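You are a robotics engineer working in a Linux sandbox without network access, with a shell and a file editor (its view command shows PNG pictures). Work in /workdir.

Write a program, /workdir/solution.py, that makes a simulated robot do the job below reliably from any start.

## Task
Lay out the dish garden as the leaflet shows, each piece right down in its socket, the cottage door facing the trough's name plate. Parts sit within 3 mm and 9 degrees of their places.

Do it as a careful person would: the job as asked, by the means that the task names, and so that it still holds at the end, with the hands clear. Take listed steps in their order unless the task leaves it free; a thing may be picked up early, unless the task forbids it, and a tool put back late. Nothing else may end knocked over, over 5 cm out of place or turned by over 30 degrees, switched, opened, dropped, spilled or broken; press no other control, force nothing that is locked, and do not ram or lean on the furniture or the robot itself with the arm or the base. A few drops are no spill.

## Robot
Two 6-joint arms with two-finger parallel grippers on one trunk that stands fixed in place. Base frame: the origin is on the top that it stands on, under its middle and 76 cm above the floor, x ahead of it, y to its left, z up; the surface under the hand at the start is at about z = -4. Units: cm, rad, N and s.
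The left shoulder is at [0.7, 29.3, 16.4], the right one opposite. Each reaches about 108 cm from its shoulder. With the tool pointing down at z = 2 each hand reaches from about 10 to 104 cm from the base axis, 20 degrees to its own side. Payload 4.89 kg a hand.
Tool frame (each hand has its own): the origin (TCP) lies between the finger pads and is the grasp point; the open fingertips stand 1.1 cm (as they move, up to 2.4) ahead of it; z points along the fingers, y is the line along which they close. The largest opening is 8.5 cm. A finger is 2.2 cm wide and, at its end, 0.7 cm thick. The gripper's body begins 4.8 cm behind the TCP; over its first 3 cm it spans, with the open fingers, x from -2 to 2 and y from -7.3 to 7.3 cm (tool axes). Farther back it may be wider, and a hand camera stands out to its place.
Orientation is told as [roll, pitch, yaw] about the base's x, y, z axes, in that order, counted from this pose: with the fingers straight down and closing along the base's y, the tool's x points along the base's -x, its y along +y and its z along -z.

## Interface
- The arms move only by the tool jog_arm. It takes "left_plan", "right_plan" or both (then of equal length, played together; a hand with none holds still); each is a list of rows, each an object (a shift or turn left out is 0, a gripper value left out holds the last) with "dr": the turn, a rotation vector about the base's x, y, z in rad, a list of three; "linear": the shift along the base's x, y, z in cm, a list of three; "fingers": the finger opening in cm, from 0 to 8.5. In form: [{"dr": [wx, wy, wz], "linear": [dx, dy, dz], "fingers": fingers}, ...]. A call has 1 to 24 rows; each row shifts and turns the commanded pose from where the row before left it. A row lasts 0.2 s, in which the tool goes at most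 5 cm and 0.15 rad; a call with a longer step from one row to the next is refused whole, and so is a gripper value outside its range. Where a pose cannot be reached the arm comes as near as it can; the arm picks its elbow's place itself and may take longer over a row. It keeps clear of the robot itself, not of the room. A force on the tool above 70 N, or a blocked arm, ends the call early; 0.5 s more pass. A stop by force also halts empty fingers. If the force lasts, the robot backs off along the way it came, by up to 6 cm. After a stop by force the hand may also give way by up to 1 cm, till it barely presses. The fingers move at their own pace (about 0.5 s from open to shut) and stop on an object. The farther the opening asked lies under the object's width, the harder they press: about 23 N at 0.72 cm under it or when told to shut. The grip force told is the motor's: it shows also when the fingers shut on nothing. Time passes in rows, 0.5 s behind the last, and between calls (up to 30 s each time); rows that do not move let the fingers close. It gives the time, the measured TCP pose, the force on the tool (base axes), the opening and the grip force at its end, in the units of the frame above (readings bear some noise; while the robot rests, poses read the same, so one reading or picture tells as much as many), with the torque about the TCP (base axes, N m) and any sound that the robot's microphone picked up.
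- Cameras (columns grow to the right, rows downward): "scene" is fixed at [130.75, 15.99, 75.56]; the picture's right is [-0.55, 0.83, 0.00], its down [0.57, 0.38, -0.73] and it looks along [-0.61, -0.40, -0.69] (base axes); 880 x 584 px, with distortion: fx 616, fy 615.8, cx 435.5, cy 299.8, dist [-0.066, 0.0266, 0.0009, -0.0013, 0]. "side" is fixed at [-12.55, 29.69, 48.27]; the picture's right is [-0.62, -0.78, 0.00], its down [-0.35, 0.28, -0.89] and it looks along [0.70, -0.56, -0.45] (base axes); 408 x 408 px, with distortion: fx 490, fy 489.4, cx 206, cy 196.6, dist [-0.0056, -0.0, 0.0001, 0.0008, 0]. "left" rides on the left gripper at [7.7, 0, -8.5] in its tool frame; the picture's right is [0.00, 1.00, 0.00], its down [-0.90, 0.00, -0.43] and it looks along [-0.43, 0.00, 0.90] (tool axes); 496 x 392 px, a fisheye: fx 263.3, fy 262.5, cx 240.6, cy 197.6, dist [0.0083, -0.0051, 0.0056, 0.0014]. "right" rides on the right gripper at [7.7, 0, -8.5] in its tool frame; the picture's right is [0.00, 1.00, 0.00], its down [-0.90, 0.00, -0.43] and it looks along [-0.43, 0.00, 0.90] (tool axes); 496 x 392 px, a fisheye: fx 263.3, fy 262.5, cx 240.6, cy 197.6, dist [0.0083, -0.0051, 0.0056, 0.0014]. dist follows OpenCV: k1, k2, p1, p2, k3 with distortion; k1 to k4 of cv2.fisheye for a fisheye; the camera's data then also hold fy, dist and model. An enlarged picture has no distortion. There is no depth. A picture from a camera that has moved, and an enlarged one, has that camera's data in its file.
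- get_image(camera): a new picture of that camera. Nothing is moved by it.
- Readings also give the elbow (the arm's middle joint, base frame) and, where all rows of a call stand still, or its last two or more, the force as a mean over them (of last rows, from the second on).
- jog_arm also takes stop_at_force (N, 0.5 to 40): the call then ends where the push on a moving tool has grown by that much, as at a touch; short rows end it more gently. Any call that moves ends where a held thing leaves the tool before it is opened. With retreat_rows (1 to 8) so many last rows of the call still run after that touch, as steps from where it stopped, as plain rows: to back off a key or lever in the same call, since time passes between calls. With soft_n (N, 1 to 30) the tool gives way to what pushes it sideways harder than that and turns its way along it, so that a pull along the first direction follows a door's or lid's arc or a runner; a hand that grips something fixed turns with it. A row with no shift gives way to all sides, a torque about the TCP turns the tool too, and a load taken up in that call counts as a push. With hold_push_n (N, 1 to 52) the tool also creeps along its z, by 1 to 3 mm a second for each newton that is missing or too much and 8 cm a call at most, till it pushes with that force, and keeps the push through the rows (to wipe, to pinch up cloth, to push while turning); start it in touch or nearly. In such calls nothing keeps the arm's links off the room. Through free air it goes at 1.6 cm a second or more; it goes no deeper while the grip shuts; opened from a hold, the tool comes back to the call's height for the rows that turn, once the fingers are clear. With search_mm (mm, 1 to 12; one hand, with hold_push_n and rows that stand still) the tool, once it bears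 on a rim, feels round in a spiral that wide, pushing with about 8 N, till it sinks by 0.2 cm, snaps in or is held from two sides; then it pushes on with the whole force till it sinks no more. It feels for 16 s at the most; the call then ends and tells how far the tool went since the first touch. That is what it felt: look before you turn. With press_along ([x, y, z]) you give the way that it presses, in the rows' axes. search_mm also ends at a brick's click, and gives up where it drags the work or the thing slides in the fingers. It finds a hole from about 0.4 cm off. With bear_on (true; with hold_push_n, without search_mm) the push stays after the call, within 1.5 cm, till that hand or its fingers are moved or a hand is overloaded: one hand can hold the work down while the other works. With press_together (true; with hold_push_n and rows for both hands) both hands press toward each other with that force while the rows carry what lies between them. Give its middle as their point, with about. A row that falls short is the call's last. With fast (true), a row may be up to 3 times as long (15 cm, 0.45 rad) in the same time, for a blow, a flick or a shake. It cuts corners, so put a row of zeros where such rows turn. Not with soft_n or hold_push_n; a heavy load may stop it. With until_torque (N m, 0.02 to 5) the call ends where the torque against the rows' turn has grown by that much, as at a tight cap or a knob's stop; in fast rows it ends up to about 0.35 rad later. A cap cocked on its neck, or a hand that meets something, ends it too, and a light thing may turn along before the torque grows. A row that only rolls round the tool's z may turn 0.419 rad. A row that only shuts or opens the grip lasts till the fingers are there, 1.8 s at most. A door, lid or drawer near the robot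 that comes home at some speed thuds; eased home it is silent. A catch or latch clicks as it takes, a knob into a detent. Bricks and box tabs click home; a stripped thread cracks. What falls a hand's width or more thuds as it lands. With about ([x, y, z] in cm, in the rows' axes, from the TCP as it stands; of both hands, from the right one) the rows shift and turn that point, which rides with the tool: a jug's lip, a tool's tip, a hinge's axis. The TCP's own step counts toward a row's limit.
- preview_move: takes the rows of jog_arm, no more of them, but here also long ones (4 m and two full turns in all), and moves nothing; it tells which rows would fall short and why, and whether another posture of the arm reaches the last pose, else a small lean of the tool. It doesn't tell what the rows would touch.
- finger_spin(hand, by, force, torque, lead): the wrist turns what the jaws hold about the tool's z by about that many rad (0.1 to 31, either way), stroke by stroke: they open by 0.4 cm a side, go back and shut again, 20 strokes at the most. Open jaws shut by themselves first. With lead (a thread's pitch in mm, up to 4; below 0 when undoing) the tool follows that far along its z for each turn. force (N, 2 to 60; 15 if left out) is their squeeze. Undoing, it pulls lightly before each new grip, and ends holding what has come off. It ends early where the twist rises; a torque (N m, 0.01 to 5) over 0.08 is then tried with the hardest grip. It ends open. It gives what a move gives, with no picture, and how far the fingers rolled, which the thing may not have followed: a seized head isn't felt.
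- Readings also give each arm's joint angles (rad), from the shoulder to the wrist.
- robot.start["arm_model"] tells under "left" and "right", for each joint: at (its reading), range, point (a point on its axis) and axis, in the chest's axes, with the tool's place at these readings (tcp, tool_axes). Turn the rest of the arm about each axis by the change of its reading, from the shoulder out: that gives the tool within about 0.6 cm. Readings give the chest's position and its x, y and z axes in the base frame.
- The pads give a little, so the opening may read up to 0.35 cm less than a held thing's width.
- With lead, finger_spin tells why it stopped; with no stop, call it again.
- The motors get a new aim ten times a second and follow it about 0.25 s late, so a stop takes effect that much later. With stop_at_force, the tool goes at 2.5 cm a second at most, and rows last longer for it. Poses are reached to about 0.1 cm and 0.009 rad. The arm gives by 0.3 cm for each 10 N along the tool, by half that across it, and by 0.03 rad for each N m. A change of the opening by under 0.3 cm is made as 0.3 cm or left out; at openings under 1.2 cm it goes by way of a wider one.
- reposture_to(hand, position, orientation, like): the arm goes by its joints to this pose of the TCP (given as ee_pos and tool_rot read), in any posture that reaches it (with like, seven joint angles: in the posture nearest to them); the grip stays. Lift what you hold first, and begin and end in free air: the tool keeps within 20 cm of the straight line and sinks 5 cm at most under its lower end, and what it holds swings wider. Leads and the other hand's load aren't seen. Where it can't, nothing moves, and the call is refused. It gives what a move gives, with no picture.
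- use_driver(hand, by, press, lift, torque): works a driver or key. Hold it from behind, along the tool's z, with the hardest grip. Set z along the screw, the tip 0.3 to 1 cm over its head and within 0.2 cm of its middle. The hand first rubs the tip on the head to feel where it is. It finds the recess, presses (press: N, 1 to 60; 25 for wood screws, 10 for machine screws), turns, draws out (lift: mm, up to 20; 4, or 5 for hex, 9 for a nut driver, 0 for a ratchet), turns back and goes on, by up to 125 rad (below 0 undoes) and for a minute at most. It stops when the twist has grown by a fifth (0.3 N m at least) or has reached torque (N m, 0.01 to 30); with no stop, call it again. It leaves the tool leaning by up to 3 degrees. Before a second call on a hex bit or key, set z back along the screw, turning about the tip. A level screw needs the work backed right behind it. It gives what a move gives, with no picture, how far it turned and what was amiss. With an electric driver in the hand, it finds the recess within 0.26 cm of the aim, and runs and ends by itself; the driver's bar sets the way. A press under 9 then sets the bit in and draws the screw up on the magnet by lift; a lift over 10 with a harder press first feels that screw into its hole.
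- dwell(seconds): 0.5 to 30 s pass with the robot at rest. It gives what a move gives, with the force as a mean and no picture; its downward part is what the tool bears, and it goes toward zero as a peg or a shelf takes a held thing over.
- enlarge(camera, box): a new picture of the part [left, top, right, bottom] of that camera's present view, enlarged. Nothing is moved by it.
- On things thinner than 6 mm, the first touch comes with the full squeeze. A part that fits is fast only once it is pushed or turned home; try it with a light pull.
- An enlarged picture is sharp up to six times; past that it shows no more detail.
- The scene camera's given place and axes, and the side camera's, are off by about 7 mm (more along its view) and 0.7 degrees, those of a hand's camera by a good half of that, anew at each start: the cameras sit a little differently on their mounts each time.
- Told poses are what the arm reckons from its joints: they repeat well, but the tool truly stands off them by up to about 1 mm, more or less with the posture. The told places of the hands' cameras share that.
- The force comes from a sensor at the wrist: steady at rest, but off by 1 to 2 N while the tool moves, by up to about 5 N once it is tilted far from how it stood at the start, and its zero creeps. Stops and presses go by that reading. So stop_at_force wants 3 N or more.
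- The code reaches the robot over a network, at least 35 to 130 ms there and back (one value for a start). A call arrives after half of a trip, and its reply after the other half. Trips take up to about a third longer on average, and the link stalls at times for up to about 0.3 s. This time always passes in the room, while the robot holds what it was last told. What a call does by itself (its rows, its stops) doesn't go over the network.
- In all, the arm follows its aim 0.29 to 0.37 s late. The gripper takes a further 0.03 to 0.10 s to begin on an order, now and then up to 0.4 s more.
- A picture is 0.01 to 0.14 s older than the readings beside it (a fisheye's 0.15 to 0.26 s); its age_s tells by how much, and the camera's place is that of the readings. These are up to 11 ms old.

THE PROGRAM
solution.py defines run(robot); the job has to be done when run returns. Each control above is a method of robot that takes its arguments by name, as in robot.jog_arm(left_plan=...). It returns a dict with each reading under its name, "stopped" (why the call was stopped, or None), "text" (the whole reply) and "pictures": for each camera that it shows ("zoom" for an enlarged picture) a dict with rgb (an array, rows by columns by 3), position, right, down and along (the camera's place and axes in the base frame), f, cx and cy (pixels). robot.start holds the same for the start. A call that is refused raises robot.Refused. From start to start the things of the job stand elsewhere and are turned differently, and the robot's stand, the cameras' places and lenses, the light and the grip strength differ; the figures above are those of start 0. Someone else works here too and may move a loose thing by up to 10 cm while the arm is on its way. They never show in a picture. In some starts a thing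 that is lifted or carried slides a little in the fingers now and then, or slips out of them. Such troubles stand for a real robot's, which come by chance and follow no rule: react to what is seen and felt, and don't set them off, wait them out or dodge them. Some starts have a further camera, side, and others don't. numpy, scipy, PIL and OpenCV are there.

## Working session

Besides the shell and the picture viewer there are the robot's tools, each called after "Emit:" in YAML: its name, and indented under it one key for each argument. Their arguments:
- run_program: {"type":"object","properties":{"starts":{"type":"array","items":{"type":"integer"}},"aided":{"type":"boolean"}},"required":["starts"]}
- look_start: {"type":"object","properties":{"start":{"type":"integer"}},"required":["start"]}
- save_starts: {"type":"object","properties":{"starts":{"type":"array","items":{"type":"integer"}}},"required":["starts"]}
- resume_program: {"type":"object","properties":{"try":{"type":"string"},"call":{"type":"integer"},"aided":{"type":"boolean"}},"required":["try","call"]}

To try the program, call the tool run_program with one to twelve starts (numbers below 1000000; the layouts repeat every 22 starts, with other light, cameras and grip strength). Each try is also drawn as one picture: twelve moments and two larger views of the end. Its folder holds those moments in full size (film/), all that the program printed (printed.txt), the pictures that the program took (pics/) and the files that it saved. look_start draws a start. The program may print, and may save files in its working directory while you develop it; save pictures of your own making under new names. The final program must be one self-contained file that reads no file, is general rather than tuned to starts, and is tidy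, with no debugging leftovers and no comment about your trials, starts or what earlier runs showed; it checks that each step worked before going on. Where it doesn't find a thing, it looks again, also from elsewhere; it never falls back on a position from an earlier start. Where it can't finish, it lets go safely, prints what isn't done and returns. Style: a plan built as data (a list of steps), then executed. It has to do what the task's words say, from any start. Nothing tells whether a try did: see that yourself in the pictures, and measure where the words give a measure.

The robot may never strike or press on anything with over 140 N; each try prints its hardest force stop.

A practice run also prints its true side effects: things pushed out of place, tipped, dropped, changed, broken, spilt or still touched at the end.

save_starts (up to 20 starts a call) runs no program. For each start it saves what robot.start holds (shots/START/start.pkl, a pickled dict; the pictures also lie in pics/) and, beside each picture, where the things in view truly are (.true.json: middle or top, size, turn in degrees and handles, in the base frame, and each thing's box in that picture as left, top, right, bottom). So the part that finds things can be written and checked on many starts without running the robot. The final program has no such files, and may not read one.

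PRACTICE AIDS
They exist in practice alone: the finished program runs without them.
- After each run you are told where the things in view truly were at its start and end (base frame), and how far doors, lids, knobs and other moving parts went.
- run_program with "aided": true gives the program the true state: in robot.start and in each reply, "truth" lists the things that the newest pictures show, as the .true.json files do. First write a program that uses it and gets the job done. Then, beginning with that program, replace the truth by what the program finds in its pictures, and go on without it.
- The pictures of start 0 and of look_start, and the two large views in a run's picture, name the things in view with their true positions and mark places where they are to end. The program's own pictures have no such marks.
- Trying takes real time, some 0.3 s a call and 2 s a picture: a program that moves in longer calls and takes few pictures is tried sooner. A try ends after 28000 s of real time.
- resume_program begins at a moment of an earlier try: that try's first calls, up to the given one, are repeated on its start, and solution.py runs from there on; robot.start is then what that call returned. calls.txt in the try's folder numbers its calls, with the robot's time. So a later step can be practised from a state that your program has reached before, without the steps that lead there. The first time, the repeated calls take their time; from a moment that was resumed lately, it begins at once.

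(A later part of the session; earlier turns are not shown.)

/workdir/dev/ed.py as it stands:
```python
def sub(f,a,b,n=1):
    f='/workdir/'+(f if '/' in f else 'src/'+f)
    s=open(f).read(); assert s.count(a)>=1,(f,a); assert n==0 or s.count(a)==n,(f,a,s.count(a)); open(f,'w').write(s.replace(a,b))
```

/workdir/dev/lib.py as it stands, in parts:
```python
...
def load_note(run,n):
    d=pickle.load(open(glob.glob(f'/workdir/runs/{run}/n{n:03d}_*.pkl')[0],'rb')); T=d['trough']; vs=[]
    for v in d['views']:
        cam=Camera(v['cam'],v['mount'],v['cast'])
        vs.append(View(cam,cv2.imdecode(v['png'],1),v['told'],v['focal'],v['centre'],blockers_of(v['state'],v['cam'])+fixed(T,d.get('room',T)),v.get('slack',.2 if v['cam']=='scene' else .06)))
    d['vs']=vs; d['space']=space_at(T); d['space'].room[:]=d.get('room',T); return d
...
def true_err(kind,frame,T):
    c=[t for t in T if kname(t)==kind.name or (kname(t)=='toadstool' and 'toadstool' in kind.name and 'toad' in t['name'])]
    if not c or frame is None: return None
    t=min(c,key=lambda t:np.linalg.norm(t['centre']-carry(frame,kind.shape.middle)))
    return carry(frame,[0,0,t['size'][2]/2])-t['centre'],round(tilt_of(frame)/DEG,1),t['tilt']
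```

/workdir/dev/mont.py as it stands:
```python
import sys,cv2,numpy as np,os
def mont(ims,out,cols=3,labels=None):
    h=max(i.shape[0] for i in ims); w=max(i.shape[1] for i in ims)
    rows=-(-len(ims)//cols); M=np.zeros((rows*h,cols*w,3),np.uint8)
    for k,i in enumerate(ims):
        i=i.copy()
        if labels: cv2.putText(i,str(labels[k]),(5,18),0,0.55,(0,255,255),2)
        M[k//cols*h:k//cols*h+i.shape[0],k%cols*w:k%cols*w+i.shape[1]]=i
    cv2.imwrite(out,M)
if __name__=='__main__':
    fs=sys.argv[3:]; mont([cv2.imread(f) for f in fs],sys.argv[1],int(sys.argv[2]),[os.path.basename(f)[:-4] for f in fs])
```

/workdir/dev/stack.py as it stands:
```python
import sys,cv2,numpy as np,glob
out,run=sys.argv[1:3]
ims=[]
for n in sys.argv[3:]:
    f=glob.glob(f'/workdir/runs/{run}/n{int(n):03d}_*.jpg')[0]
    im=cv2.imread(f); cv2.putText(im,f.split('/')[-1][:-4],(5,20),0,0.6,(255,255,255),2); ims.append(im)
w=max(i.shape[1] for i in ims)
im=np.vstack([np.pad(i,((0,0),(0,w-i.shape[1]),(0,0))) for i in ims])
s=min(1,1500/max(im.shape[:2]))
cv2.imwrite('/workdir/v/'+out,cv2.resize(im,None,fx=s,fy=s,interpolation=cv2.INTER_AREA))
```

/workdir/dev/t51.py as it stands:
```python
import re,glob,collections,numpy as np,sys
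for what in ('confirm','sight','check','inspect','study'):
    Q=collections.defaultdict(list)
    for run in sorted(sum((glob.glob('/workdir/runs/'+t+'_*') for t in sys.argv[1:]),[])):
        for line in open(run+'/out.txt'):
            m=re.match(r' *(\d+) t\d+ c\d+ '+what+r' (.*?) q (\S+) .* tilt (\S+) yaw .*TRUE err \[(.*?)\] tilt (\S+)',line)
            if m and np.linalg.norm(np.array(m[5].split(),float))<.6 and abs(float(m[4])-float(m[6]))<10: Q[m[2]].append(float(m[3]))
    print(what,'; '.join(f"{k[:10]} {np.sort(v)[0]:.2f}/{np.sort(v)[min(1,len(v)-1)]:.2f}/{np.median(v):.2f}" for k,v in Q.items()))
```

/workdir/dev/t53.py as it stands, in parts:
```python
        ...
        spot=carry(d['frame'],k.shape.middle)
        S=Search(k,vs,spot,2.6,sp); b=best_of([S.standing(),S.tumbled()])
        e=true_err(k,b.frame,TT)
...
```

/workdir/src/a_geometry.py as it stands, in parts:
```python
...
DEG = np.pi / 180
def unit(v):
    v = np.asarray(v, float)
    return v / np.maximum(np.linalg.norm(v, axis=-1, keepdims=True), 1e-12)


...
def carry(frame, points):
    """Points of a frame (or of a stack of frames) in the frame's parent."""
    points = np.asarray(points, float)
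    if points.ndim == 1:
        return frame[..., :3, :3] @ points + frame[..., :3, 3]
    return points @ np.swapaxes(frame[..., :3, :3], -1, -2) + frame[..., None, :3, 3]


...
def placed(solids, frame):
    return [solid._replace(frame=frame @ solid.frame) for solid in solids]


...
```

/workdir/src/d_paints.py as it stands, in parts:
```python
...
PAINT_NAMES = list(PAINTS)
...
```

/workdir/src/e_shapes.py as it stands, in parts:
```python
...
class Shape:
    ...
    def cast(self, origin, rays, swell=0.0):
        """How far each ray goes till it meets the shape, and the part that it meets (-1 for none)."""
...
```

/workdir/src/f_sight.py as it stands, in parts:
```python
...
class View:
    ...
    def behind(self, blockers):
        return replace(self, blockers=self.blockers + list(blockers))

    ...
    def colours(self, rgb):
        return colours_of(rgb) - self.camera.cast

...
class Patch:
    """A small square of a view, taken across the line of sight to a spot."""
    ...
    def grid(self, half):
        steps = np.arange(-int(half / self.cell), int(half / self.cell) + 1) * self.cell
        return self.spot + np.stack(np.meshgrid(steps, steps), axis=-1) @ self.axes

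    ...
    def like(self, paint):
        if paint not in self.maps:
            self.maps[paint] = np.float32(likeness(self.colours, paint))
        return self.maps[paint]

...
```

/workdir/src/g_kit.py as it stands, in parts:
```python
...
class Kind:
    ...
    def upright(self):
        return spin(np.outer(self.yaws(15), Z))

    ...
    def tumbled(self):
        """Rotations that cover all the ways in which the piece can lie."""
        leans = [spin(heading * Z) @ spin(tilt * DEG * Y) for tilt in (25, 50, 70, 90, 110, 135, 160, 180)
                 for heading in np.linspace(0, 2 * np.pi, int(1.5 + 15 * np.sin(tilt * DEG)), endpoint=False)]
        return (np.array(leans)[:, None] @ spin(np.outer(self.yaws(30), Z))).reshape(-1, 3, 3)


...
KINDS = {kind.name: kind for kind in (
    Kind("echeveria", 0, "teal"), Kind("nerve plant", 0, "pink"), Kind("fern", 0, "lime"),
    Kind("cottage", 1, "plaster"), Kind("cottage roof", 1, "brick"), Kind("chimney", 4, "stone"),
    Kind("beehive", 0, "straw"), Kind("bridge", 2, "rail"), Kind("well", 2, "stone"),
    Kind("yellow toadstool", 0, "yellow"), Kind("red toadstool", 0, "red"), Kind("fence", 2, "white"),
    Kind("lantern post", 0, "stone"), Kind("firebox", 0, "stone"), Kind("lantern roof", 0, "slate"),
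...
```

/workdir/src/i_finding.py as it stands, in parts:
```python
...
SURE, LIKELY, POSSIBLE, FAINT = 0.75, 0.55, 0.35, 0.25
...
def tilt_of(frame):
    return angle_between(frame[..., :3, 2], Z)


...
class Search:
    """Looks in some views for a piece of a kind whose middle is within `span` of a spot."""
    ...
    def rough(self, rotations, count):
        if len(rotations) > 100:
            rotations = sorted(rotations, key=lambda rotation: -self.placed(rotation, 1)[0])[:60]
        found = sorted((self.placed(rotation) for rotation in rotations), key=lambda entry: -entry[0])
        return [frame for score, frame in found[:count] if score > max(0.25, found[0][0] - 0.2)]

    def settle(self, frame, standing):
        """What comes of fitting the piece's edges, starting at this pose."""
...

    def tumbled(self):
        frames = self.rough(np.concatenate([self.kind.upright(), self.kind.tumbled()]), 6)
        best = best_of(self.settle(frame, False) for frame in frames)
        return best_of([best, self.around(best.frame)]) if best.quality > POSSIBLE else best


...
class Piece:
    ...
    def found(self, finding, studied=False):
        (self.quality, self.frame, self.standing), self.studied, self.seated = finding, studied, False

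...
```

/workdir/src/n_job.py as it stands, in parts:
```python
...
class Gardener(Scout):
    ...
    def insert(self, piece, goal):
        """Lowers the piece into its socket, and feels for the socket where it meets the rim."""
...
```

```bash
cd /workdir; grep -n "def impassable" -A6 src/*.py; grep -n "def within" -A6 src/*.py; cat > dev/t54.py <<'E'
exec(open('/workdir/dev/lib.py').read())
run,n,name=sys.argv[1],int(sys.argv[2]),sys.argv[3]
d=load_note(run,n); k=KINDS[name]; sp=d['space']; TT=d['truth'].get('things',[])
vs=[v.behind([(KINDS[kk].shape,f) for kk,f,s in d['pieces'] if f is not None and (kk!=name or np.linalg.norm(f[:3,3]-d['frame'][:3,3])>5)]) for v in d['vs']]
spot=carry(d['frame'],k.shape.middle)
S=Search(k,vs,spot,2.6,sp)
R=np.concatenate([k.upright(),k.tumbled()])
out=sorted(((S.placed(r),r) for r in R),key=lambda e:-e[0][0])
for (s,f),r in out[:22]:
    g=S.settle(f,False)
    print(f"{s:.2f} tilt {tilt_of(f)/DEG:.0f} head {np.arctan2(r[1,2],r[0,2])/DEG:.0f}",true_err(k,f,TT)[0],f'-> {g.quality:.2f}',true_err(k,g.frame,TT))
E
python dev/t54.py 020_start54 20 'nerve plant'; python dev/t54.py 020_start54 172 'nerve plant'
```

```text
src/h_bench.py:71:def impassable(space):
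src/h_bench.py-72-    """The solids that no piece can be inside of."""
src/h_bench.py-73-    return space.furniture() + placed([TABLE], space.room) + placed([TRAY[0], BELOW_SOCKETS], space.trough)
src/h_bench.py-74-
src/h_bench.py-75-
src/h_bench.py-76-def ground_under(trough, points):
src/h_bench.py-77-    """The height of the table, the board or the moss under points."""
src/h_bench.py:66:def within(points, xs, ys, border=0.0):
src/h_bench.py-67-    return ((np.abs(points[..., 0] - np.mean(xs)) < np.ptp(xs) / 2 + border)
src/h_bench.py-68-            & (np.abs(points[..., 1] - np.mean(ys)) < np.ptp(ys) / 2 + border))
src/h_bench.py-69-
src/h_bench.py-70-
src/h_bench.py-71-def impassable(space):
src/h_bench.py-72-    """The solids that no piece can be inside of."""
0.90 tilt 25 head 103 [-1.09  2.17  0.05] -> -0.11 (array([-1.15,  2.13,  0.03]), np.float64(27.6), 87)
0.69 tilt 50 head 60 [-0.27  1.18  0.64] -> 0.49 (array([-0.15,  1.13,  0.71]), np.float64(53.0), 87)
0.68 tilt 70 head 0 [0.16 0.15 0.32] -> 0.84 (array([0.04, 0.11, 0.01]), np.float64(85.5), 87)
0.68 tilt 25 head -103 [-0.89 -0.47  0.95] -> 0.56 (array([-0.81, -0.54,  0.97]), np.float64(34.8), 87)
0.68 tilt 90 head 180 [-1.54 -0.05 -0.3 ] -> 0.72 (array([-1.5 ,  0.15, -0.18]), np.float64(93.5), 87)
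0.68 tilt 90 head 0 [-0.04  0.15 -0.3 ] -> 0.84 (array([ 0.02,  0.07, -0.12]), np.float64(86.7), 87)
0.68 tilt 25 head -154 [-1.31 -0.46  0.65] -> 0.52 (array([-0.9 , -0.37,  1.01]), np.float64(21.8), 87)
0.67 tilt 70 head 168 [-1.73  0.36  0.32] -> 0.72 (array([-1.55,  0.19, -0.05]), np.float64(90.6), 87)
0.67 tilt 25 head 0 [-0.27  0.15  1.25] -> 0.54 (array([0.02, 0.3 , 1.17]), np.float64(33.4), 87)
0.67 tilt 70 head -96 [-0.89 -0.5   0.32] -> 0.60 (array([-0.76, -0.74,  0.06]), np.float64(61.9), 87)
0.66 tilt 70 head 96 [-0.89  1.2   0.32] -> 0.59 (array([-0.7 ,  1.22,  0.32]), np.float64(75.0), 87)
0.66 tilt 110 head 0 [-0.44  0.15 -0.31] -> 0.73 (array([-0.17,  0.06, -0.23]), np.float64(96.0), 87)
0.66 tilt 50 head 180 [-1.73  0.15  0.64] -> 0.54 (array([-1.7 ,  0.31,  0.37]), np.float64(66.6), 87)
0.66 tilt 50 head -90 [-0.89 -0.29  0.94] -> 0.55 (array([-0.83, -0.37,  1.12]), np.float64(44.5), 87)
0.65 tilt 50 head 30 [-0.06  0.57  0.64] -> 0.53 (array([0.19, 0.38, 0.54]), np.float64(58.7), 87)
0.65 tilt 70 head 72 [-0.47  1.19  0.32] -> 0.58 (array([-0.62,  1.21,  0.05]), np.float64(75.6), 87)
0.64 tilt 70 head 120 [-1.31  0.99  0.32] -> 0.48 (array([-1.19,  1.21,  0.39]), np.float64(62.8), 87)
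0.64 tilt 90 head 90 [-0.69  1.2  -0.3 ] -> 0.65 (array([-0.65,  0.88, -0.49]), np.float64(99.3), 87)
0.64 tilt 50 head -120 [-1.11 -0.48  0.64] -> 0.56 (array([-0.85, -0.65,  0.77]), np.float64(40.9), 87)
0.64 tilt 110 head -24 [-0.65 -0.07 -0.31] -> 0.58 (array([-0.5 ,  0.05, -0.25]), np.float64(106.0), 87)
0.64 tilt 90 head -23 [-0.24 -0.07 -0.3 ] -> 0.82 (array([ 0.02,  0.08, -0.1 ]), np.float64(86.9), 87)
0.63 tilt 25 head -51 [-0.28 -0.47  0.65] -> 0.52 (array([-0.56, -0.52,  0.92]), np.float64(27.1), 87)
0.56 tilt 25 head 103 [0.6  1.14 1.04] -> 0.39 (array([0.49, 0.89, 0.89]), np.float64(18.5), 73)
0.49 tilt 25 head 51 [0.62 1.33 1.04] -> 0.31 (array([0.56, 1.11, 1.26]), np.float64(12.6), 73)
0.47 tilt 25 head 0 [1.02 0.72 1.04] -> 0.32 (array([1.1 , 0.52, 0.77]), np.float64(26.1), 73)
0.45 tilt 50 head 90 [0.   2.76 1.03] -> 0.21 (array([0.  , 2.44, 1.05]), np.float64(52.4), 73)
0.40 tilt 0 head 0 [0.6  0.52 1.04] -> 0.42 (array([0.66, 0.58, 0.9 ]), np.float64(4.2), 73)
0.37 tilt 50 head 60 [0.82 1.35 0.73] -> 0.20 (array([1.05, 1.56, 0.64]), np.float64(63.8), 73)
0.37 tilt 25 head 154 [0.38 0.73 0.74] -> 0.36 (array([0.45, 0.75, 0.62]), np.float64(18.7), 73)
0.36 tilt 90 head -158 [-0.24  0.1  -0.51] -> 0.53 (array([-0.26,  0.07, -0.19]), np.float64(72.8), 73)
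0.35 tilt 70 head 120 [-0.82  2.76 -0.19] -> 0.12 (array([-0.77,  2.66, -0.35]), np.float64(72.5), 73)
0.35 tilt 70 head -144 [-0.24 -0.11 -0.19] -> 0.53 (array([-0.25,  0.06, -0.16]), np.float64(72.4), 73)
0.35 tilt 50 head -150 [-0.03  0.1   0.43] -> 0.51 (array([-0.26,  0.1 , -0.04]), np.float64(70.7), 73)
0.34 tilt 70 head -168 [-0.24  0.11 -0.19] -> 0.53 (array([-0.26,  0.07, -0.16]), np.float64(72.5), 73)
0.34 tilt 25 head -51 [0.62 0.5  1.04] -> 0.27 (array([0.83, 0.51, 0.99]), np.float64(25.0), 73)
0.34 tilt 90 head -135 [ 0.17 -0.12 -0.21] -> 0.51 (array([-0.23,  0.05, -0.14]), np.float64(71.6), 73)
0.33 tilt 50 head 180 [-0.44  0.72  0.73] -> 0.50 (array([-0.28,  0.13,  0.02]), np.float64(69.5), 73)
0.33 tilt 90 head 135 [-1.23  2.55 -0.21] -> 0.12 (array([-1.07,  2.68, -0.02]), np.float64(98.6), 73)
0.33 tilt 25 head -154 [0.38 0.31 0.74] -> 0.34 (array([0.02, 0.47, 0.7 ]), np.float64(37.1), 73)
0.32 tilt 50 head 30 [1.24 0.94 0.73] -> 0.25 (array([1.24, 1.07, 0.67]), np.float64(58.0), 73)
0.32 tilt 90 head 112 [-0.62  2.76 -0.21] -> 0.10 (array([-0.71,  2.77, -0.12]), np.float64(103.5), 73)
0.32 tilt 135 head 0 [ 0.24  0.32 -0.24] -> 0.22 (array([ 0.45,  0.42, -0.14]), np.float64(131.2), 73)
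0.31 tilt 50 head 0 [1.24 0.92 0.73] -> 0.29 (array([1.17, 0.88, 0.82]), np.float64(33.3), 73)
0.31 tilt 70 head 96 [-0.2   2.76  0.41] -> 0.12 (array([-0.08,  2.54,  0.57]), np.float64(69.4), 73)
```

```bash
cd /workdir; cat dev/t33.py; python - <<'E'
import sys; sys.path.insert(0,'dev')
from ed import sub
sub('i_finding.py','if score > max(0.25, found[0][0] - 0.2)]','if score > FAINT]')
sub('i_finding.py','''    def tumbled(self):
        frames = self.rough(np.concatenate([self.kind.upright(), self.kind.tumbled()]), 6)
''','''    def tumbled(self, starts=6):
        frames = self.rough(np.concatenate([self.kind.upright(), self.kind.tumbled()]), starts)
''')
sub('dev/t53.py','S.tumbled()','S.tumbled(int(sys.argv[3]))')
E
(python dev/t53.py 018,020 . 6 > /tmp/a6.txt &  python dev/t53.py 018,020 . 18 > /tmp/a18.txt; wait); cat /tmp/a6.txt; echo; cat /tmp/a18.txt
```

```text
exec(open('/workdir/dev/lib.py').read())
cal=pickle.load(open('dev/cal3.pkl','rb'))
def report(P,T,tag,t0):
    out=[]
    for p in P:
        e=true_err(p.kind,p.frame,T)
        if e is None: out.append(f'{p.kind.name}:NONE')
        elif np.linalg.norm(e[0])>1.6: out.append(f'{p.kind.name}:FALSE q{Q[id(p)]:.2f} {(p.middle-TT[:3,3]).round(0)}')
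        elif np.linalg.norm(e[0])>.5 or abs(e[1]-e[2])>6: out.append(f'{p.kind.name}:rough q{Q[id(p)]:.2f} {e[1]}/{e[2]}{"S" if p.standing else ""}')
    print(tag,f'{time.time()-t0:.0f}s',out,flush=True)
Q={}
def note(*a,**k):
    if a[0]=='found': Q[id(a[1])]=a[2].quality
for i in (0,17,3,21,14,5):
    TT,L=logviews(i,cal); t0=time.time(); P=new_pieces()
    discover(P,[e['view'] for e in L[:3]],[],space_at(TT)); report(P,truth(i),i,t0)
for i,run in ((1,'013_start1'),(6,'013_start6')):
    f=sorted(glob.glob(f'runs/{run}/n*_confirm.pkl'))[0]; d=load_note(run,int(f.split('/')[-1][1:4])); TT=d['trough']
    cam=[v.camera for v in d['vs'] if v.camera.name=='scene'][0]
    bl=fixed(TT,TT)+[b for s in SIDES for b in arm_blockers(s,RESTS[s],tool_at(s,RESTS[s])[0],8.5,False)]
    ns=sorted(int(f[-12:-9]) for f in glob.glob(f'runs/{run}/pics/*_zoom.png')); k=next(k for k in range(len(ns)) if ns[k+2]==ns[k]+2)
    vs=[pic_view(run,n,cam,bl) for n in ns[k:k+3]]
    t0=time.time(); P=new_pieces(); discover(P,vs,[],space_at(TT)); report(P,truth(i),i,t0)
018_start5 23 firebox was 0.22 48.9 err 19.9 now q 0.22 (array([17.59, -9.11,  1.73]), np.float64(48.3), 90) absent
020_start48 27 nerve plant was 0.50 0.0 err 1.5 now q 0.80 (array([-0.02, -0.11,  0.21]), np.float64(84.1), 85) OK
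020_start48 29 nerve plant was 0.53 0.0 err 1.5 now q 0.82 (array([-0.01, -0.14,  0.22]), np.float64(84.4), 85) OK
020_start48 31 nerve plant was 0.55 0.0 err 1.5 now q 0.81 (array([-0.04, -0.12,  0.23]), np.float64(84.1), 85) OK
020_start48 33 nerve plant was 0.60 0.0 err 1.5 now q 0.81 (array([-0.02, -0.11,  0.25]), np.float64(84.1), 85) OK
020_start50 26 firebox was 0.25 44.5 err 88.4 now q 0.00 None absent
020_start50 129 fence was 0.56 0.1 err 0.2 now q 0.55 (array([ 0.22, -0.06,  0.02]), np.float64(0.0), 0) OK
020_start54 20 nerve plant was 0.79 0.0 err 1.2 now q 0.84 (array([ 0.04,  0.09, -0.08]), np.float64(85.5), 87) OK
020_start54 172 nerve plant was 0.44 0.0 err 1.3 now q 0.43 (array([0.62, 0.5 , 1.05]), np.float64(0.0), 73) BAD
020_start55 19 fern was 0.51 33.1 err 2.3 now q 0.70 (array([ 0.06, -0.08,  0.15]), np.float64(87.1), 86) OK
020_start55 21 fern was 0.47 0.0 err 2.1 now q 0.71 (array([ 0.14, -0.03,  0.12]), np.float64(86.3), 86) OK
020_start57 22 lantern post was 0.19 66.3 err 59.2 now q 0.17 (array([51.68, 30.11,  0.9 ]), np.float64(25.2), 0) absent
020_start60 57 cottage roof was 0.54 140.1 err 0.1 now q 0.55 (array([ 0.08,  0.09, -0.06]), np.float64(139.9), 141) OK
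020_start60 62 cottage roof was 0.44 90.0 err 0.1 now q 0.43 (array([ 0.05, -0.1 , -0.08]), np.float64(90.2), 90) OK
020_start60 66 cottage roof was 0.47 89.9 err 0.1 now q 0.47 (array([ 0.05, -0.12, -0.07]), np.float64(89.7), 90) OK
020_start62 18 echeveria was 0.61 0.0 err 0.2 now q 0.59 (array([ 0.1 , -0.14,  0.  ]), np.float64(0.0), 0) OK
1 136 160.06889963150024

018_start5 23 firebox was 0.22 48.9 err 19.9 now q 0.22 (array([17.59, -9.11,  1.73]), np.float64(48.3), 90) absent
020_start48 27 nerve plant was 0.50 0.0 err 1.5 now q 0.81 (array([-0.03, -0.12,  0.18]), np.float64(85.0), 85) OK
020_start48 29 nerve plant was 0.53 0.0 err 1.5 now q 0.82 (array([-0.01, -0.14,  0.22]), np.float64(84.4), 85) OK
020_start48 31 nerve plant was 0.55 0.0 err 1.5 now q 0.81 (array([-0.04, -0.12,  0.23]), np.float64(84.2), 85) OK
020_start48 33 nerve plant was 0.60 0.0 err 1.5 now q 0.81 (array([-0.02, -0.11,  0.24]), np.float64(83.9), 85) OK
020_start50 26 firebox was 0.25 44.5 err 88.4 now q 0.00 None absent
020_start50 129 fence was 0.56 0.1 err 0.2 now q 0.55 (array([ 0.22, -0.06,  0.02]), np.float64(0.0), 0) OK
020_start54 20 nerve plant was 0.79 0.0 err 1.2 now q 0.84 (array([ 0.04,  0.09, -0.08]), np.float64(85.5), 87) OK
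020_start54 172 nerve plant was 0.44 0.0 err 1.3 now q 0.53 (array([-0.26,  0.07, -0.19]), np.float64(72.8), 73) OK
020_start55 19 fern was 0.51 33.1 err 2.3 now q 0.70 (array([ 0.07, -0.08,  0.16]), np.float64(87.0), 86) OK
020_start55 21 fern was 0.47 0.0 err 2.1 now q 0.71 (array([ 0.14, -0.02,  0.13]), np.float64(86.0), 86) OK
020_start57 22 lantern post was 0.19 66.3 err 59.2 now q 0.28 (array([51.41, 30.39,  0.97]), np.float64(171.6), 0) absent
020_start60 57 cottage roof was 0.54 140.1 err 0.1 now q 0.55 (array([ 0.08,  0.09, -0.06]), np.float64(139.9), 141) OK
020_start60 62 cottage roof was 0.44 90.0 err 0.1 now q 0.43 (array([ 0.05, -0.1 , -0.08]), np.float64(90.2), 90) OK
020_start60 66 cottage roof was 0.47 89.9 err 0.1 now q 0.47 (array([ 0.05, -0.12, -0.07]), np.float64(89.7), 90) OK
020_start62 18 echeveria was 0.61 0.0 err 0.2 now q 0.59 (array([ 0.1 , -0.14,  0.  ]), np.float64(0.0), 0) OK
0 136 271.6357991695404
```

```bash
cd /workdir; grep -nE "roof|SETBACK|leant" runs/020_start60/out.txt | grep -v "lantern" | cut -c1-210 | head -50; python dev/stack.py b.jpg 020_start60 57 62
```

```text
5:  5 t53 c29 found cottage roof q 0.93 foot [-21.7   -5.92  -2.8 ] tilt 0.0 yaw -82 S | TRUE err [ 0.03  0.02 -0.05] tilt 0 yaw 98.0 foot -2.8
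51: 51 t317 c145 move cottage roof left stage w5.40 cost 4.7 tilts 30/30 cam low tip-foot [ 0.   -0.39  0.98] 
52: 52 t334 c150 confirm cottage roof q 0.85 foot [-21.74  -5.9   -2.81] tilt 0.1 yaw -82 S True | TRUE err [-0.    0.04 -0.06] tilt 0 yaw 98.0 foot -2.8
53: 53 t334 c150 move cottage roof left stage w5.40 cost 4.2 tilts 30/30 cam low tip-foot [ 0.   -0.39  0.98] 
56: 55 t353 c158 SETBACK cottage roof it slipped out of the fingers 
57: 56 t370 c165 found cottage roof q 0.66 foot [-14.13  22.79  -1.46] tilt 140.3 yaw -171  | TRUE err [ 0.07  0.09 -0.03] tilt 141 yaw -171.0 foot -5.4
58: 57 t388 c173 study cottage roof q 0.54 foot [-14.11  22.79  -1.5 ] tilt 140.1 yaw 9  | TRUE err [ 0.09  0.08 -0.07] tilt 141 yaw -171.0 foot -5.4
59: 58 t659 c265 move cottage roof right stage w5.40 cost 4.8 tilts 0/50 cam low tip-foot [-0.   -0.58  2.19]  REG [('track', 0.85), ('track', 0.85)]
60: 59 t679 c269 confirm cottage roof q 0.65 foot [-14.11  22.77  -1.45] tilt 140.4 yaw 9  True | TRUE err [ 0.07  0.06 -0.02] tilt 141 yaw -171.0 foot -5.4
61: 60 t679 c269 move cottage roof right stage w5.40 cost 3.9 tilts 1/50 cam low tip-foot [-0.   -0.58  2.19] 
63: 62 t713 c285 study cottage roof q 0.44 foot [-13.96  24.84  -1.87] tilt 90.0 yaw 45  | TRUE err [ 0.04 -0.09 -0.07] tilt 90 yaw -135.0 foot -4.0
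64: 63 t713 c285 found cottage roof q 0.29 foot [-11.4   22.14  -4.04] tilt 0.0 yaw -135 S | TRUE err [ 1.43 -1.62 -0.59] tilt 90 yaw -135.0 foot -4.0
65: 64 t713 c285 move cottage roof right seat w5.40 cost 1.2 tilts 10/10 cam low tip-foot [-0.   -0.16  0.61] 
66: 65 t732 c289 confirm cottage roof q 0.58 foot [-13.91  24.4   -4.16] tilt 2.6 yaw 46  False | TRUE err [-1.02  0.59 -0.71] tilt 90 yaw -135.0 foot -4.0
67: 66 t745 c295 study cottage roof q 0.47 foot [-13.96  24.81  -1.87] tilt 89.9 yaw 45  | TRUE err [ 0.04 -0.11 -0.07] tilt 90 yaw -135.0 foot -4.0
68: 67 t1026 c393 move cottage roof right seat w5.40 cost 1.5 tilts 50/40 cam low tip-foot [-0.   -0.9   0.43]  REG [('track', 0.85), ('track', 0.85)]
69: 68 t1035 c397 confirm cottage roof q 0.85 foot [-14.05  24.94  -1.81] tilt 89.8 yaw 45  True | TRUE err [-0.05  0.01 -0.01] tilt 90 yaw -135.0 foot -4.0
70: 69 t1035 c397 move cottage roof right seat w5.40 cost 1.3 tilts 50/40 cam low tip-foot [-0.   -0.9   0.43] 
72: 71 t1056 c409 sight cottage roof q 0.76 foot [ 8.71 -4.56  4.85] tilt 0.2 yaw -0  moved [ 0.06 -0.02 -0.06] 0.49 | TRUE err [-0.05 -0.12 -0.1 ] tilt 0 yaw -180.0 foot 4.9 REG [('track', 0.75), ('r', 0.87, [
74: 73 t1065 c416 check cottage roof q 0.92 foot [ 8.71 -4.47  3.28] tilt 0.0 yaw 0  off [ 0.01  0.03 -0.02] | TRUE err [ 0.04 -0.03 -0.07] tilt 0 yaw -180.0 foot 3.3 REG [('track', 0.77), ('s', 0.75, [-0.01, -
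164:163 t1669 c707 inspect cottage roof q 0.84 foot [ 8.74 -4.43  3.32] tilt 0.2 yaw 0  off [0.04 0.07 0.02] | TRUE err [-0.03  0.01 -0.03] tilt 0 yaw -180.0 foot 3.3
```

View /workdir/v/b.jpg

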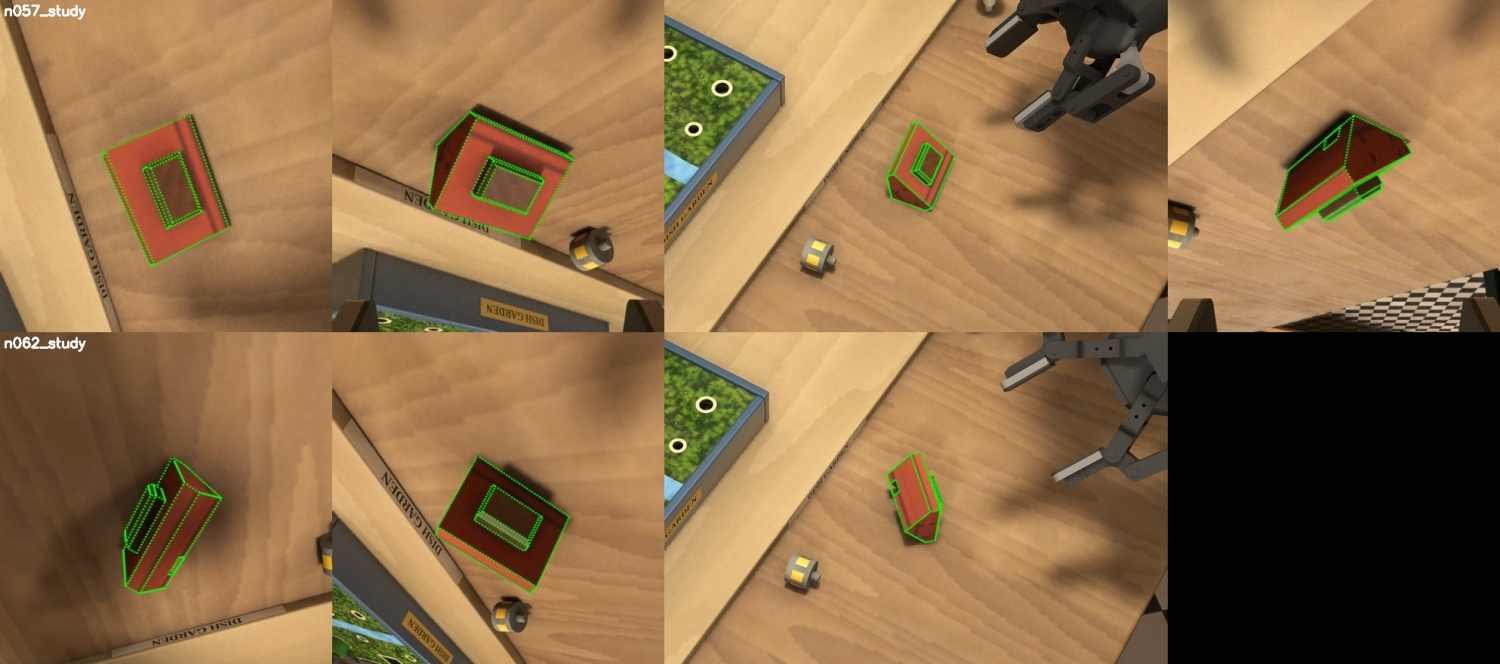

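```bash
cd /workdir; cat > dev/t55.py <<'E'
exec(open('/workdir/dev/lib.py').read())
k=KINDS['cottage roof']
for run,n in (('020_start60',57),('020_start60',62),('020_start60',66),('020_start60',59),('020_start60',68)):
    d=load_note(run,n); fr=d['frame']
    for v in d['vs']:
        p=Patch(v,carry(fr,k.shape.middle),k.shape.radius+.5,.12)
        rays=unit(p.grid(k.shape.radius+.5)-p.eye); rot=fr[:3,:3]
        dep,parts=k.shape.cast(k.shape.middle+(p.eye-p.spot)@rot,rays.reshape(-1,3)@rot); parts=parts.reshape(rays.shape[:2])
        out=[]
        for j in (0,1):
            m=cv2.erode(np.uint8(parts==j),np.ones((3,3),np.uint8))>0
            if m.sum()>5: out.append((j,int(m.sum()),np.percentile(p.colours[m],[10,50,90],axis=0).T.round(2).tolist(),{n_:round(float(p.like(PAINT_NAMES.index(n_))[m].mean()),2) for n_ in ('brick','timber','soil','flue')}))
        print(run,n,v.camera.name)
        for o in out: print('   ',o[0],o[1],np.array(o[2]).ravel(),o[3])
E
python dev/t55.py
```

```text
020_start60 57 left
    0 308 [ 4.17  4.23  4.29  0.46  0.48  0.5  -0.47 -0.43 -0.4 ] {'brick': 0.03, 'timber': 0.98, 'soil': 0.95, 'flue': 0.06}
    1 1035 [ 4.45  4.57  4.6   0.74  0.79  0.81 -0.38 -0.34 -0.3 ] {'brick': 0.99, 'timber': 0.0, 'soil': 0.0, 'flue': 0.92}
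020_start60 57 left
    0 281 [ 3.87  4.46  4.5   0.35  0.37  0.49 -0.43 -0.28 -0.25] {'brick': 0.03, 'timber': 0.78, 'soil': 0.5, 'flue': 0.32}
    1 1078 [ 3.51  4.54  4.6   0.73  0.79  0.99 -0.69 -0.35 -0.3 ] {'brick': 0.82, 'timber': 0.0, 'soil': 0.0, 'flue': 0.77}
020_start60 57 scene
    0 241 [ 4.07  4.15  4.23  0.48  0.51  0.54 -0.56 -0.49 -0.39] {'brick': 0.04, 'timber': 0.97, 'soil': 0.95, 'flue': 0.08}
    1 978 [ 4.01  4.52  4.57  0.73  0.79  0.83 -0.4  -0.35 -0.3 ] {'brick': 0.98, 'timber': 0.0, 'soil': 0.0, 'flue': 0.93}
020_start60 57 left
    0 82 [ 3.46  4.1   4.68  0.3   0.44  0.61 -0.66 -0.33 -0.2 ] {'brick': 0.04, 'timber': 0.72, 'soil': 0.7, 'flue': 0.27}
    1 854 [ 3.29  3.48  4.54  0.8   0.98  1.06 -0.84 -0.72 -0.36] {'brick': 0.28, 'timber': 0.0, 'soil': 0.02, 'flue': 0.25}
020_start60 62 right
    0 139 [ 2.83  3.5   3.65  0.34  0.45  0.74 -0.67 -0.43 -0.25] {'brick': 0.0, 'timber': 0.63, 'soil': 0.8, 'flue': 0.24}
    1 838 [ 3.37  4.03  4.25  0.79  0.85  0.98 -0.63 -0.41 -0.35] {'brick': 0.8, 'timber': 0.0, 'soil': 0.0, 'flue': 0.74}
020_start60 62 right
    0 275 [ 3.54  3.61  4.75  0.24  0.51  0.55 -0.67 -0.61 -0.17] {'brick': 0.0, 'timber': 0.64, 'soil': 0.76, 'flue': 0.05}
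    1 923 [ 3.29  3.51  4.63  0.81  1.01  1.07 -0.78 -0.64 -0.38] {'brick': 0.14, 'timber': 0.0, 'soil': 0.01, 'flue': 0.12}
020_start60 62 scene
    1 1042 [ 4.07  4.51  4.64  0.74  0.8   0.83 -0.4  -0.36 -0.31] {'brick': 0.98, 'timber': 0.0, 'soil': 0.0, 'flue': 0.91}
020_start60 66 right
    0 106 [ 4.22  4.66  4.78  0.2   0.25  0.47 -0.48 -0.18 -0.14] {'brick': 0.01, 'timber': 0.39, 'soil': 0.35, 'flue': 0.07}
    1 853 [ 4.26  4.64  4.79  0.74  0.8   0.84 -0.39 -0.36 -0.31] {'brick': 0.95, 'timber': 0.0, 'soil': 0.0, 'flue': 0.83}
020_start60 66 right
    0 277 [ 3.26  3.48  4.68  0.26  0.54  0.61 -0.84 -0.64 -0.18] {'brick': 0.0, 'timber': 0.39, 'soil': 0.68, 'flue': 0.07}
    1 902 [ 3.25  3.46  4.71  0.8   1.02  1.08 -0.77 -0.64 -0.38] {'brick': 0.15, 'timber': 0.0, 'soil': 0.01, 'flue': 0.13}
020_start60 66 scene
    1 1044 [ 4.06  4.51  4.63  0.73  0.81  0.84 -0.4  -0.36 -0.31] {'brick': 0.98, 'timber': 0.0, 'soil': 0.0, 'flue': 0.91}
020_start60 59 right
    0 336 [ 3.56  3.75  3.87  0.43  0.46  0.5  -0.47 -0.42 -0.36] {'brick': 0.02, 'timber': 0.98, 'soil': 0.97, 'flue': 0.18}
    1 1119 [ 3.79  3.99  4.06  0.77  0.83  0.88 -0.45 -0.4  -0.34] {'brick': 0.94, 'timber': 0.0, 'soil': 0.0, 'flue': 0.91}
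020_start60 59 scene
    0 242 [ 3.35  3.55  3.81  0.46  0.53  0.59 -0.61 -0.54 -0.4 ] {'brick': 0.01, 'timber': 0.94, 'soil': 0.97, 'flue': 0.05}
    1 983 [ 3.68  3.93  4.02  0.21  0.8   0.85 -0.42 -0.36 -0.24] {'brick': 0.79, 'timber': 0.04, 'soil': 0.04, 'flue': 0.79}
020_start60 68 right
    0 21 [ 4.69  4.71  4.72  0.22  0.23  0.25 -0.2  -0.18 -0.17] {'brick': 0.0, 'timber': 0.06, 'soil': 0.02, 'flue': 0.04}
    1 1023 [ 4.38  4.54  4.73  0.74  0.81  0.83 -0.39 -0.36 -0.31] {'brick': 0.99, 'timber': 0.0, 'soil': 0.0, 'flue': 0.89}
020_start60 68 scene
    1 1045 [ 3.59  4.    4.45  0.1   0.72  0.83 -0.4  -0.31 -0.11] {'brick': 0.55, 'timber': 0.03, 'soil': 0.04, 'flue': 0.55}
```

```bash
cd /workdir; cat dev/t39.py; python dev/t51.py 018 020
```

```text
exec(open('/workdir/dev/lib.py').read())
import re
run=sys.argv[1]; what=sys.argv[2]
rng=np.random.default_rng(1)
def nominal(T):
    G={}; out=[]
    for s in LEAFLET: g=np.array(s.foot)+G.get(s.on,0); G[s.piece]=g; out.append(T@pose(g))
    return out
for line in open(f'/workdir/runs/{run}/out.txt'):
    m=re.match(r' *(\d+) t\d+ c\d+ '+what+r' (.*?) q ',line)
    if not m: continue
    n=int(m[1]); d=load_note(run,n); kind=KINDS[m[2]]; shape=kind.shape; T=d['trough']; N=nominal(T); t0=time.time()
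    idx=min([i for i,s in enumerate(LEAFLET) if s.piece==kind.name],key=lambda i:np.linalg.norm((N[i]-d['frame'])[:2,3]))
    place=N[idx]; st=LEAFLET[idx]
    others=[(KINDS[k].shape,N[i] if seated else f) for i,(k,f,seated) in enumerate(d['pieces']) if f is not None and i!=idx]
    base=(RINGS,T) if st.on=='trough' else (KINDS[st.on].shape,N[[s.piece for s in LEAFLET].index(st.on)])
    views=[v.behind(others) for v in d['vs']]; REG.clear()
    TT=d['truth'].get('things',[])
    if what=='check':
        shown=[registered(v,*base,[(shape,place)]) for v in views]
        fr,q=fit_about(shape,place,shown,np.eye(3),*IN_SOCKET)
        te=true_err(kind,fr,TT)
        print(f"{n} {kind.name:13.13s} q {q:.2f} off {carry(fr,shape.middle)-carry(place,shape.middle)} tilt {tilt_of(fr)/DEG:.1f}/{te and te[2]} yaw {yaw_of(fr)/DEG:.0f}",REG,f'{time.time()-t0:.1f}s', f"face {facing(shape,fr,shown):.1f}" if kind.repeats==1 else '')
    else:
        side=views[0].camera.name; S=d['state']; tool=pose(S[side+'_ee_pos'],Rotation.from_euler('xyz',S[side+'_tool_rot']).as_matrix()@TOOL_DOWN)
        own,scene=views[:1],views[1:]; ref=d['frame']
        off=displacement(own[0],*base,[(shape,ref)])
        scene=[registered(v,base[0],shifted(base[1],off),[(shape,ref)]) for v in scene]
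        vs=[replace(own[0],slack=.02)]+scene; out=''
        for tw in ([0,0,0,0,0,0],[.4,0,.4,0,.2,0],[-.3,0,.7,0,-.35,0]):
            mid=pose(carry(ref,shape.middle)); A=tool[:3,:3]; f0=nudged(mid,np.r_[A@tw[:3],A@tw[3:]])@inv(mid)@ref
            fr,q=fit_about(shape,f0,vs,A,*(BY_LEAVES if kind.leafy else IN_HAND))
            te=true_err(kind,fr,TT); out+=f" | q {q:.2f} d {(fr-ref)[:3,3]} t {tilt_of(fr)/DEG:.0f}"
        print(f"{n} {kind.name:9.9s} T{te and te[2]}",out,REG,f'{(time.time()-t0)/3:.1f}s')
confirm fern 0.62/0.77/0.86; echeveria 0.80/0.87/0.92; nerve plan 0.70/0.79/0.89; cottage 0.67/0.73/0.85; cottage ro 0.65/0.67/0.90; chimney 0.65/0.66/0.88; beehive 0.71/0.86/0.93; bridge 0.58/0.70/0.79; well 0.65/0.68/0.82; yellow toa 0.79/0.80/0.86; red toadst 0.82/0.83/0.86; fence 0.73/0.73/0.89; lantern po 0.77/0.82/0.91; firebox 0.64/0.71/0.84; lantern ro 0.74/0.75/0.84
sight echeveria 0.56/0.79/0.88; nerve plan 0.77/0.86/0.91; fern 0.58/0.80/0.89; cottage 0.61/0.66/0.84; cottage ro 0.47/0.61/0.83; chimney 0.55/0.61/0.72; beehive 0.61/0.70/0.82; bridge 0.56/0.57/0.64; well 0.58/0.59/0.77; yellow toa 0.58/0.64/0.73; red toadst 0.56/0.57/0.68; fence 0.48/0.51/0.73; lantern po 0.49/0.53/0.80; firebox 0.66/0.72/0.81; lantern ro 0.40/0.51/0.73
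check echeveria 0.81/0.85/0.88; nerve plan 0.69/0.70/0.84; fern 0.66/0.66/0.89; cottage 0.73/0.78/0.88; cottage ro 0.77/0.82/0.89; chimney 0.72/0.77/0.81; beehive 0.89/0.91/0.94; bridge 0.67/0.71/0.77; well 0.73/0.74/0.78; yellow toa 0.76/0.76/0.82; red toadst 0.75/0.77/0.81; fence 0.77/0.79/0.85; lantern po 0.74/0.74/0.81; firebox 0.73/0.74/0.79; lantern ro 0.72/0.73/0.83
inspect echeveria 0.72/0.73/0.80; nerve plan 0.78/0.78/0.83; fern 0.71/0.71/0.75; cottage 0.48/0.50/0.58; cottage ro 0.84/0.85/0.88; chimney 0.70/0.71/0.76; beehive 0.84/0.84/0.89; bridge 0.73/0.75/0.78; well 0.63/0.67/0.69; yellow toa 0.72/0.73/0.77; red toadst 0.76/0.77/0.79; fence 0.69/0.70/0.74; lantern po 0.71/0.71/0.79; firebox 0.11/0.16/0.34; lantern ro 0.77/0.79/0.83
study nerve plan 0.73/0.74/0.86; fern 0.63/0.76/0.80; chimney 0.65/0.70/0.72; yellow toa 0.66/0.79/0.79; firebox 0.68/0.69/0.78; cottage 0.66/0.69/0.69; beehive 0.77/0.79/0.80; well 0.64/0.64/0.71; lantern ro 0.71/0.75/0.78; cottage ro 0.44/0.47/0.54; echeveria 0.61/0.81/0.83; bridge 0.62/0.65/0.72; fence 0.56/0.78/0.67; lantern po 0.70/0.72/0.78
```

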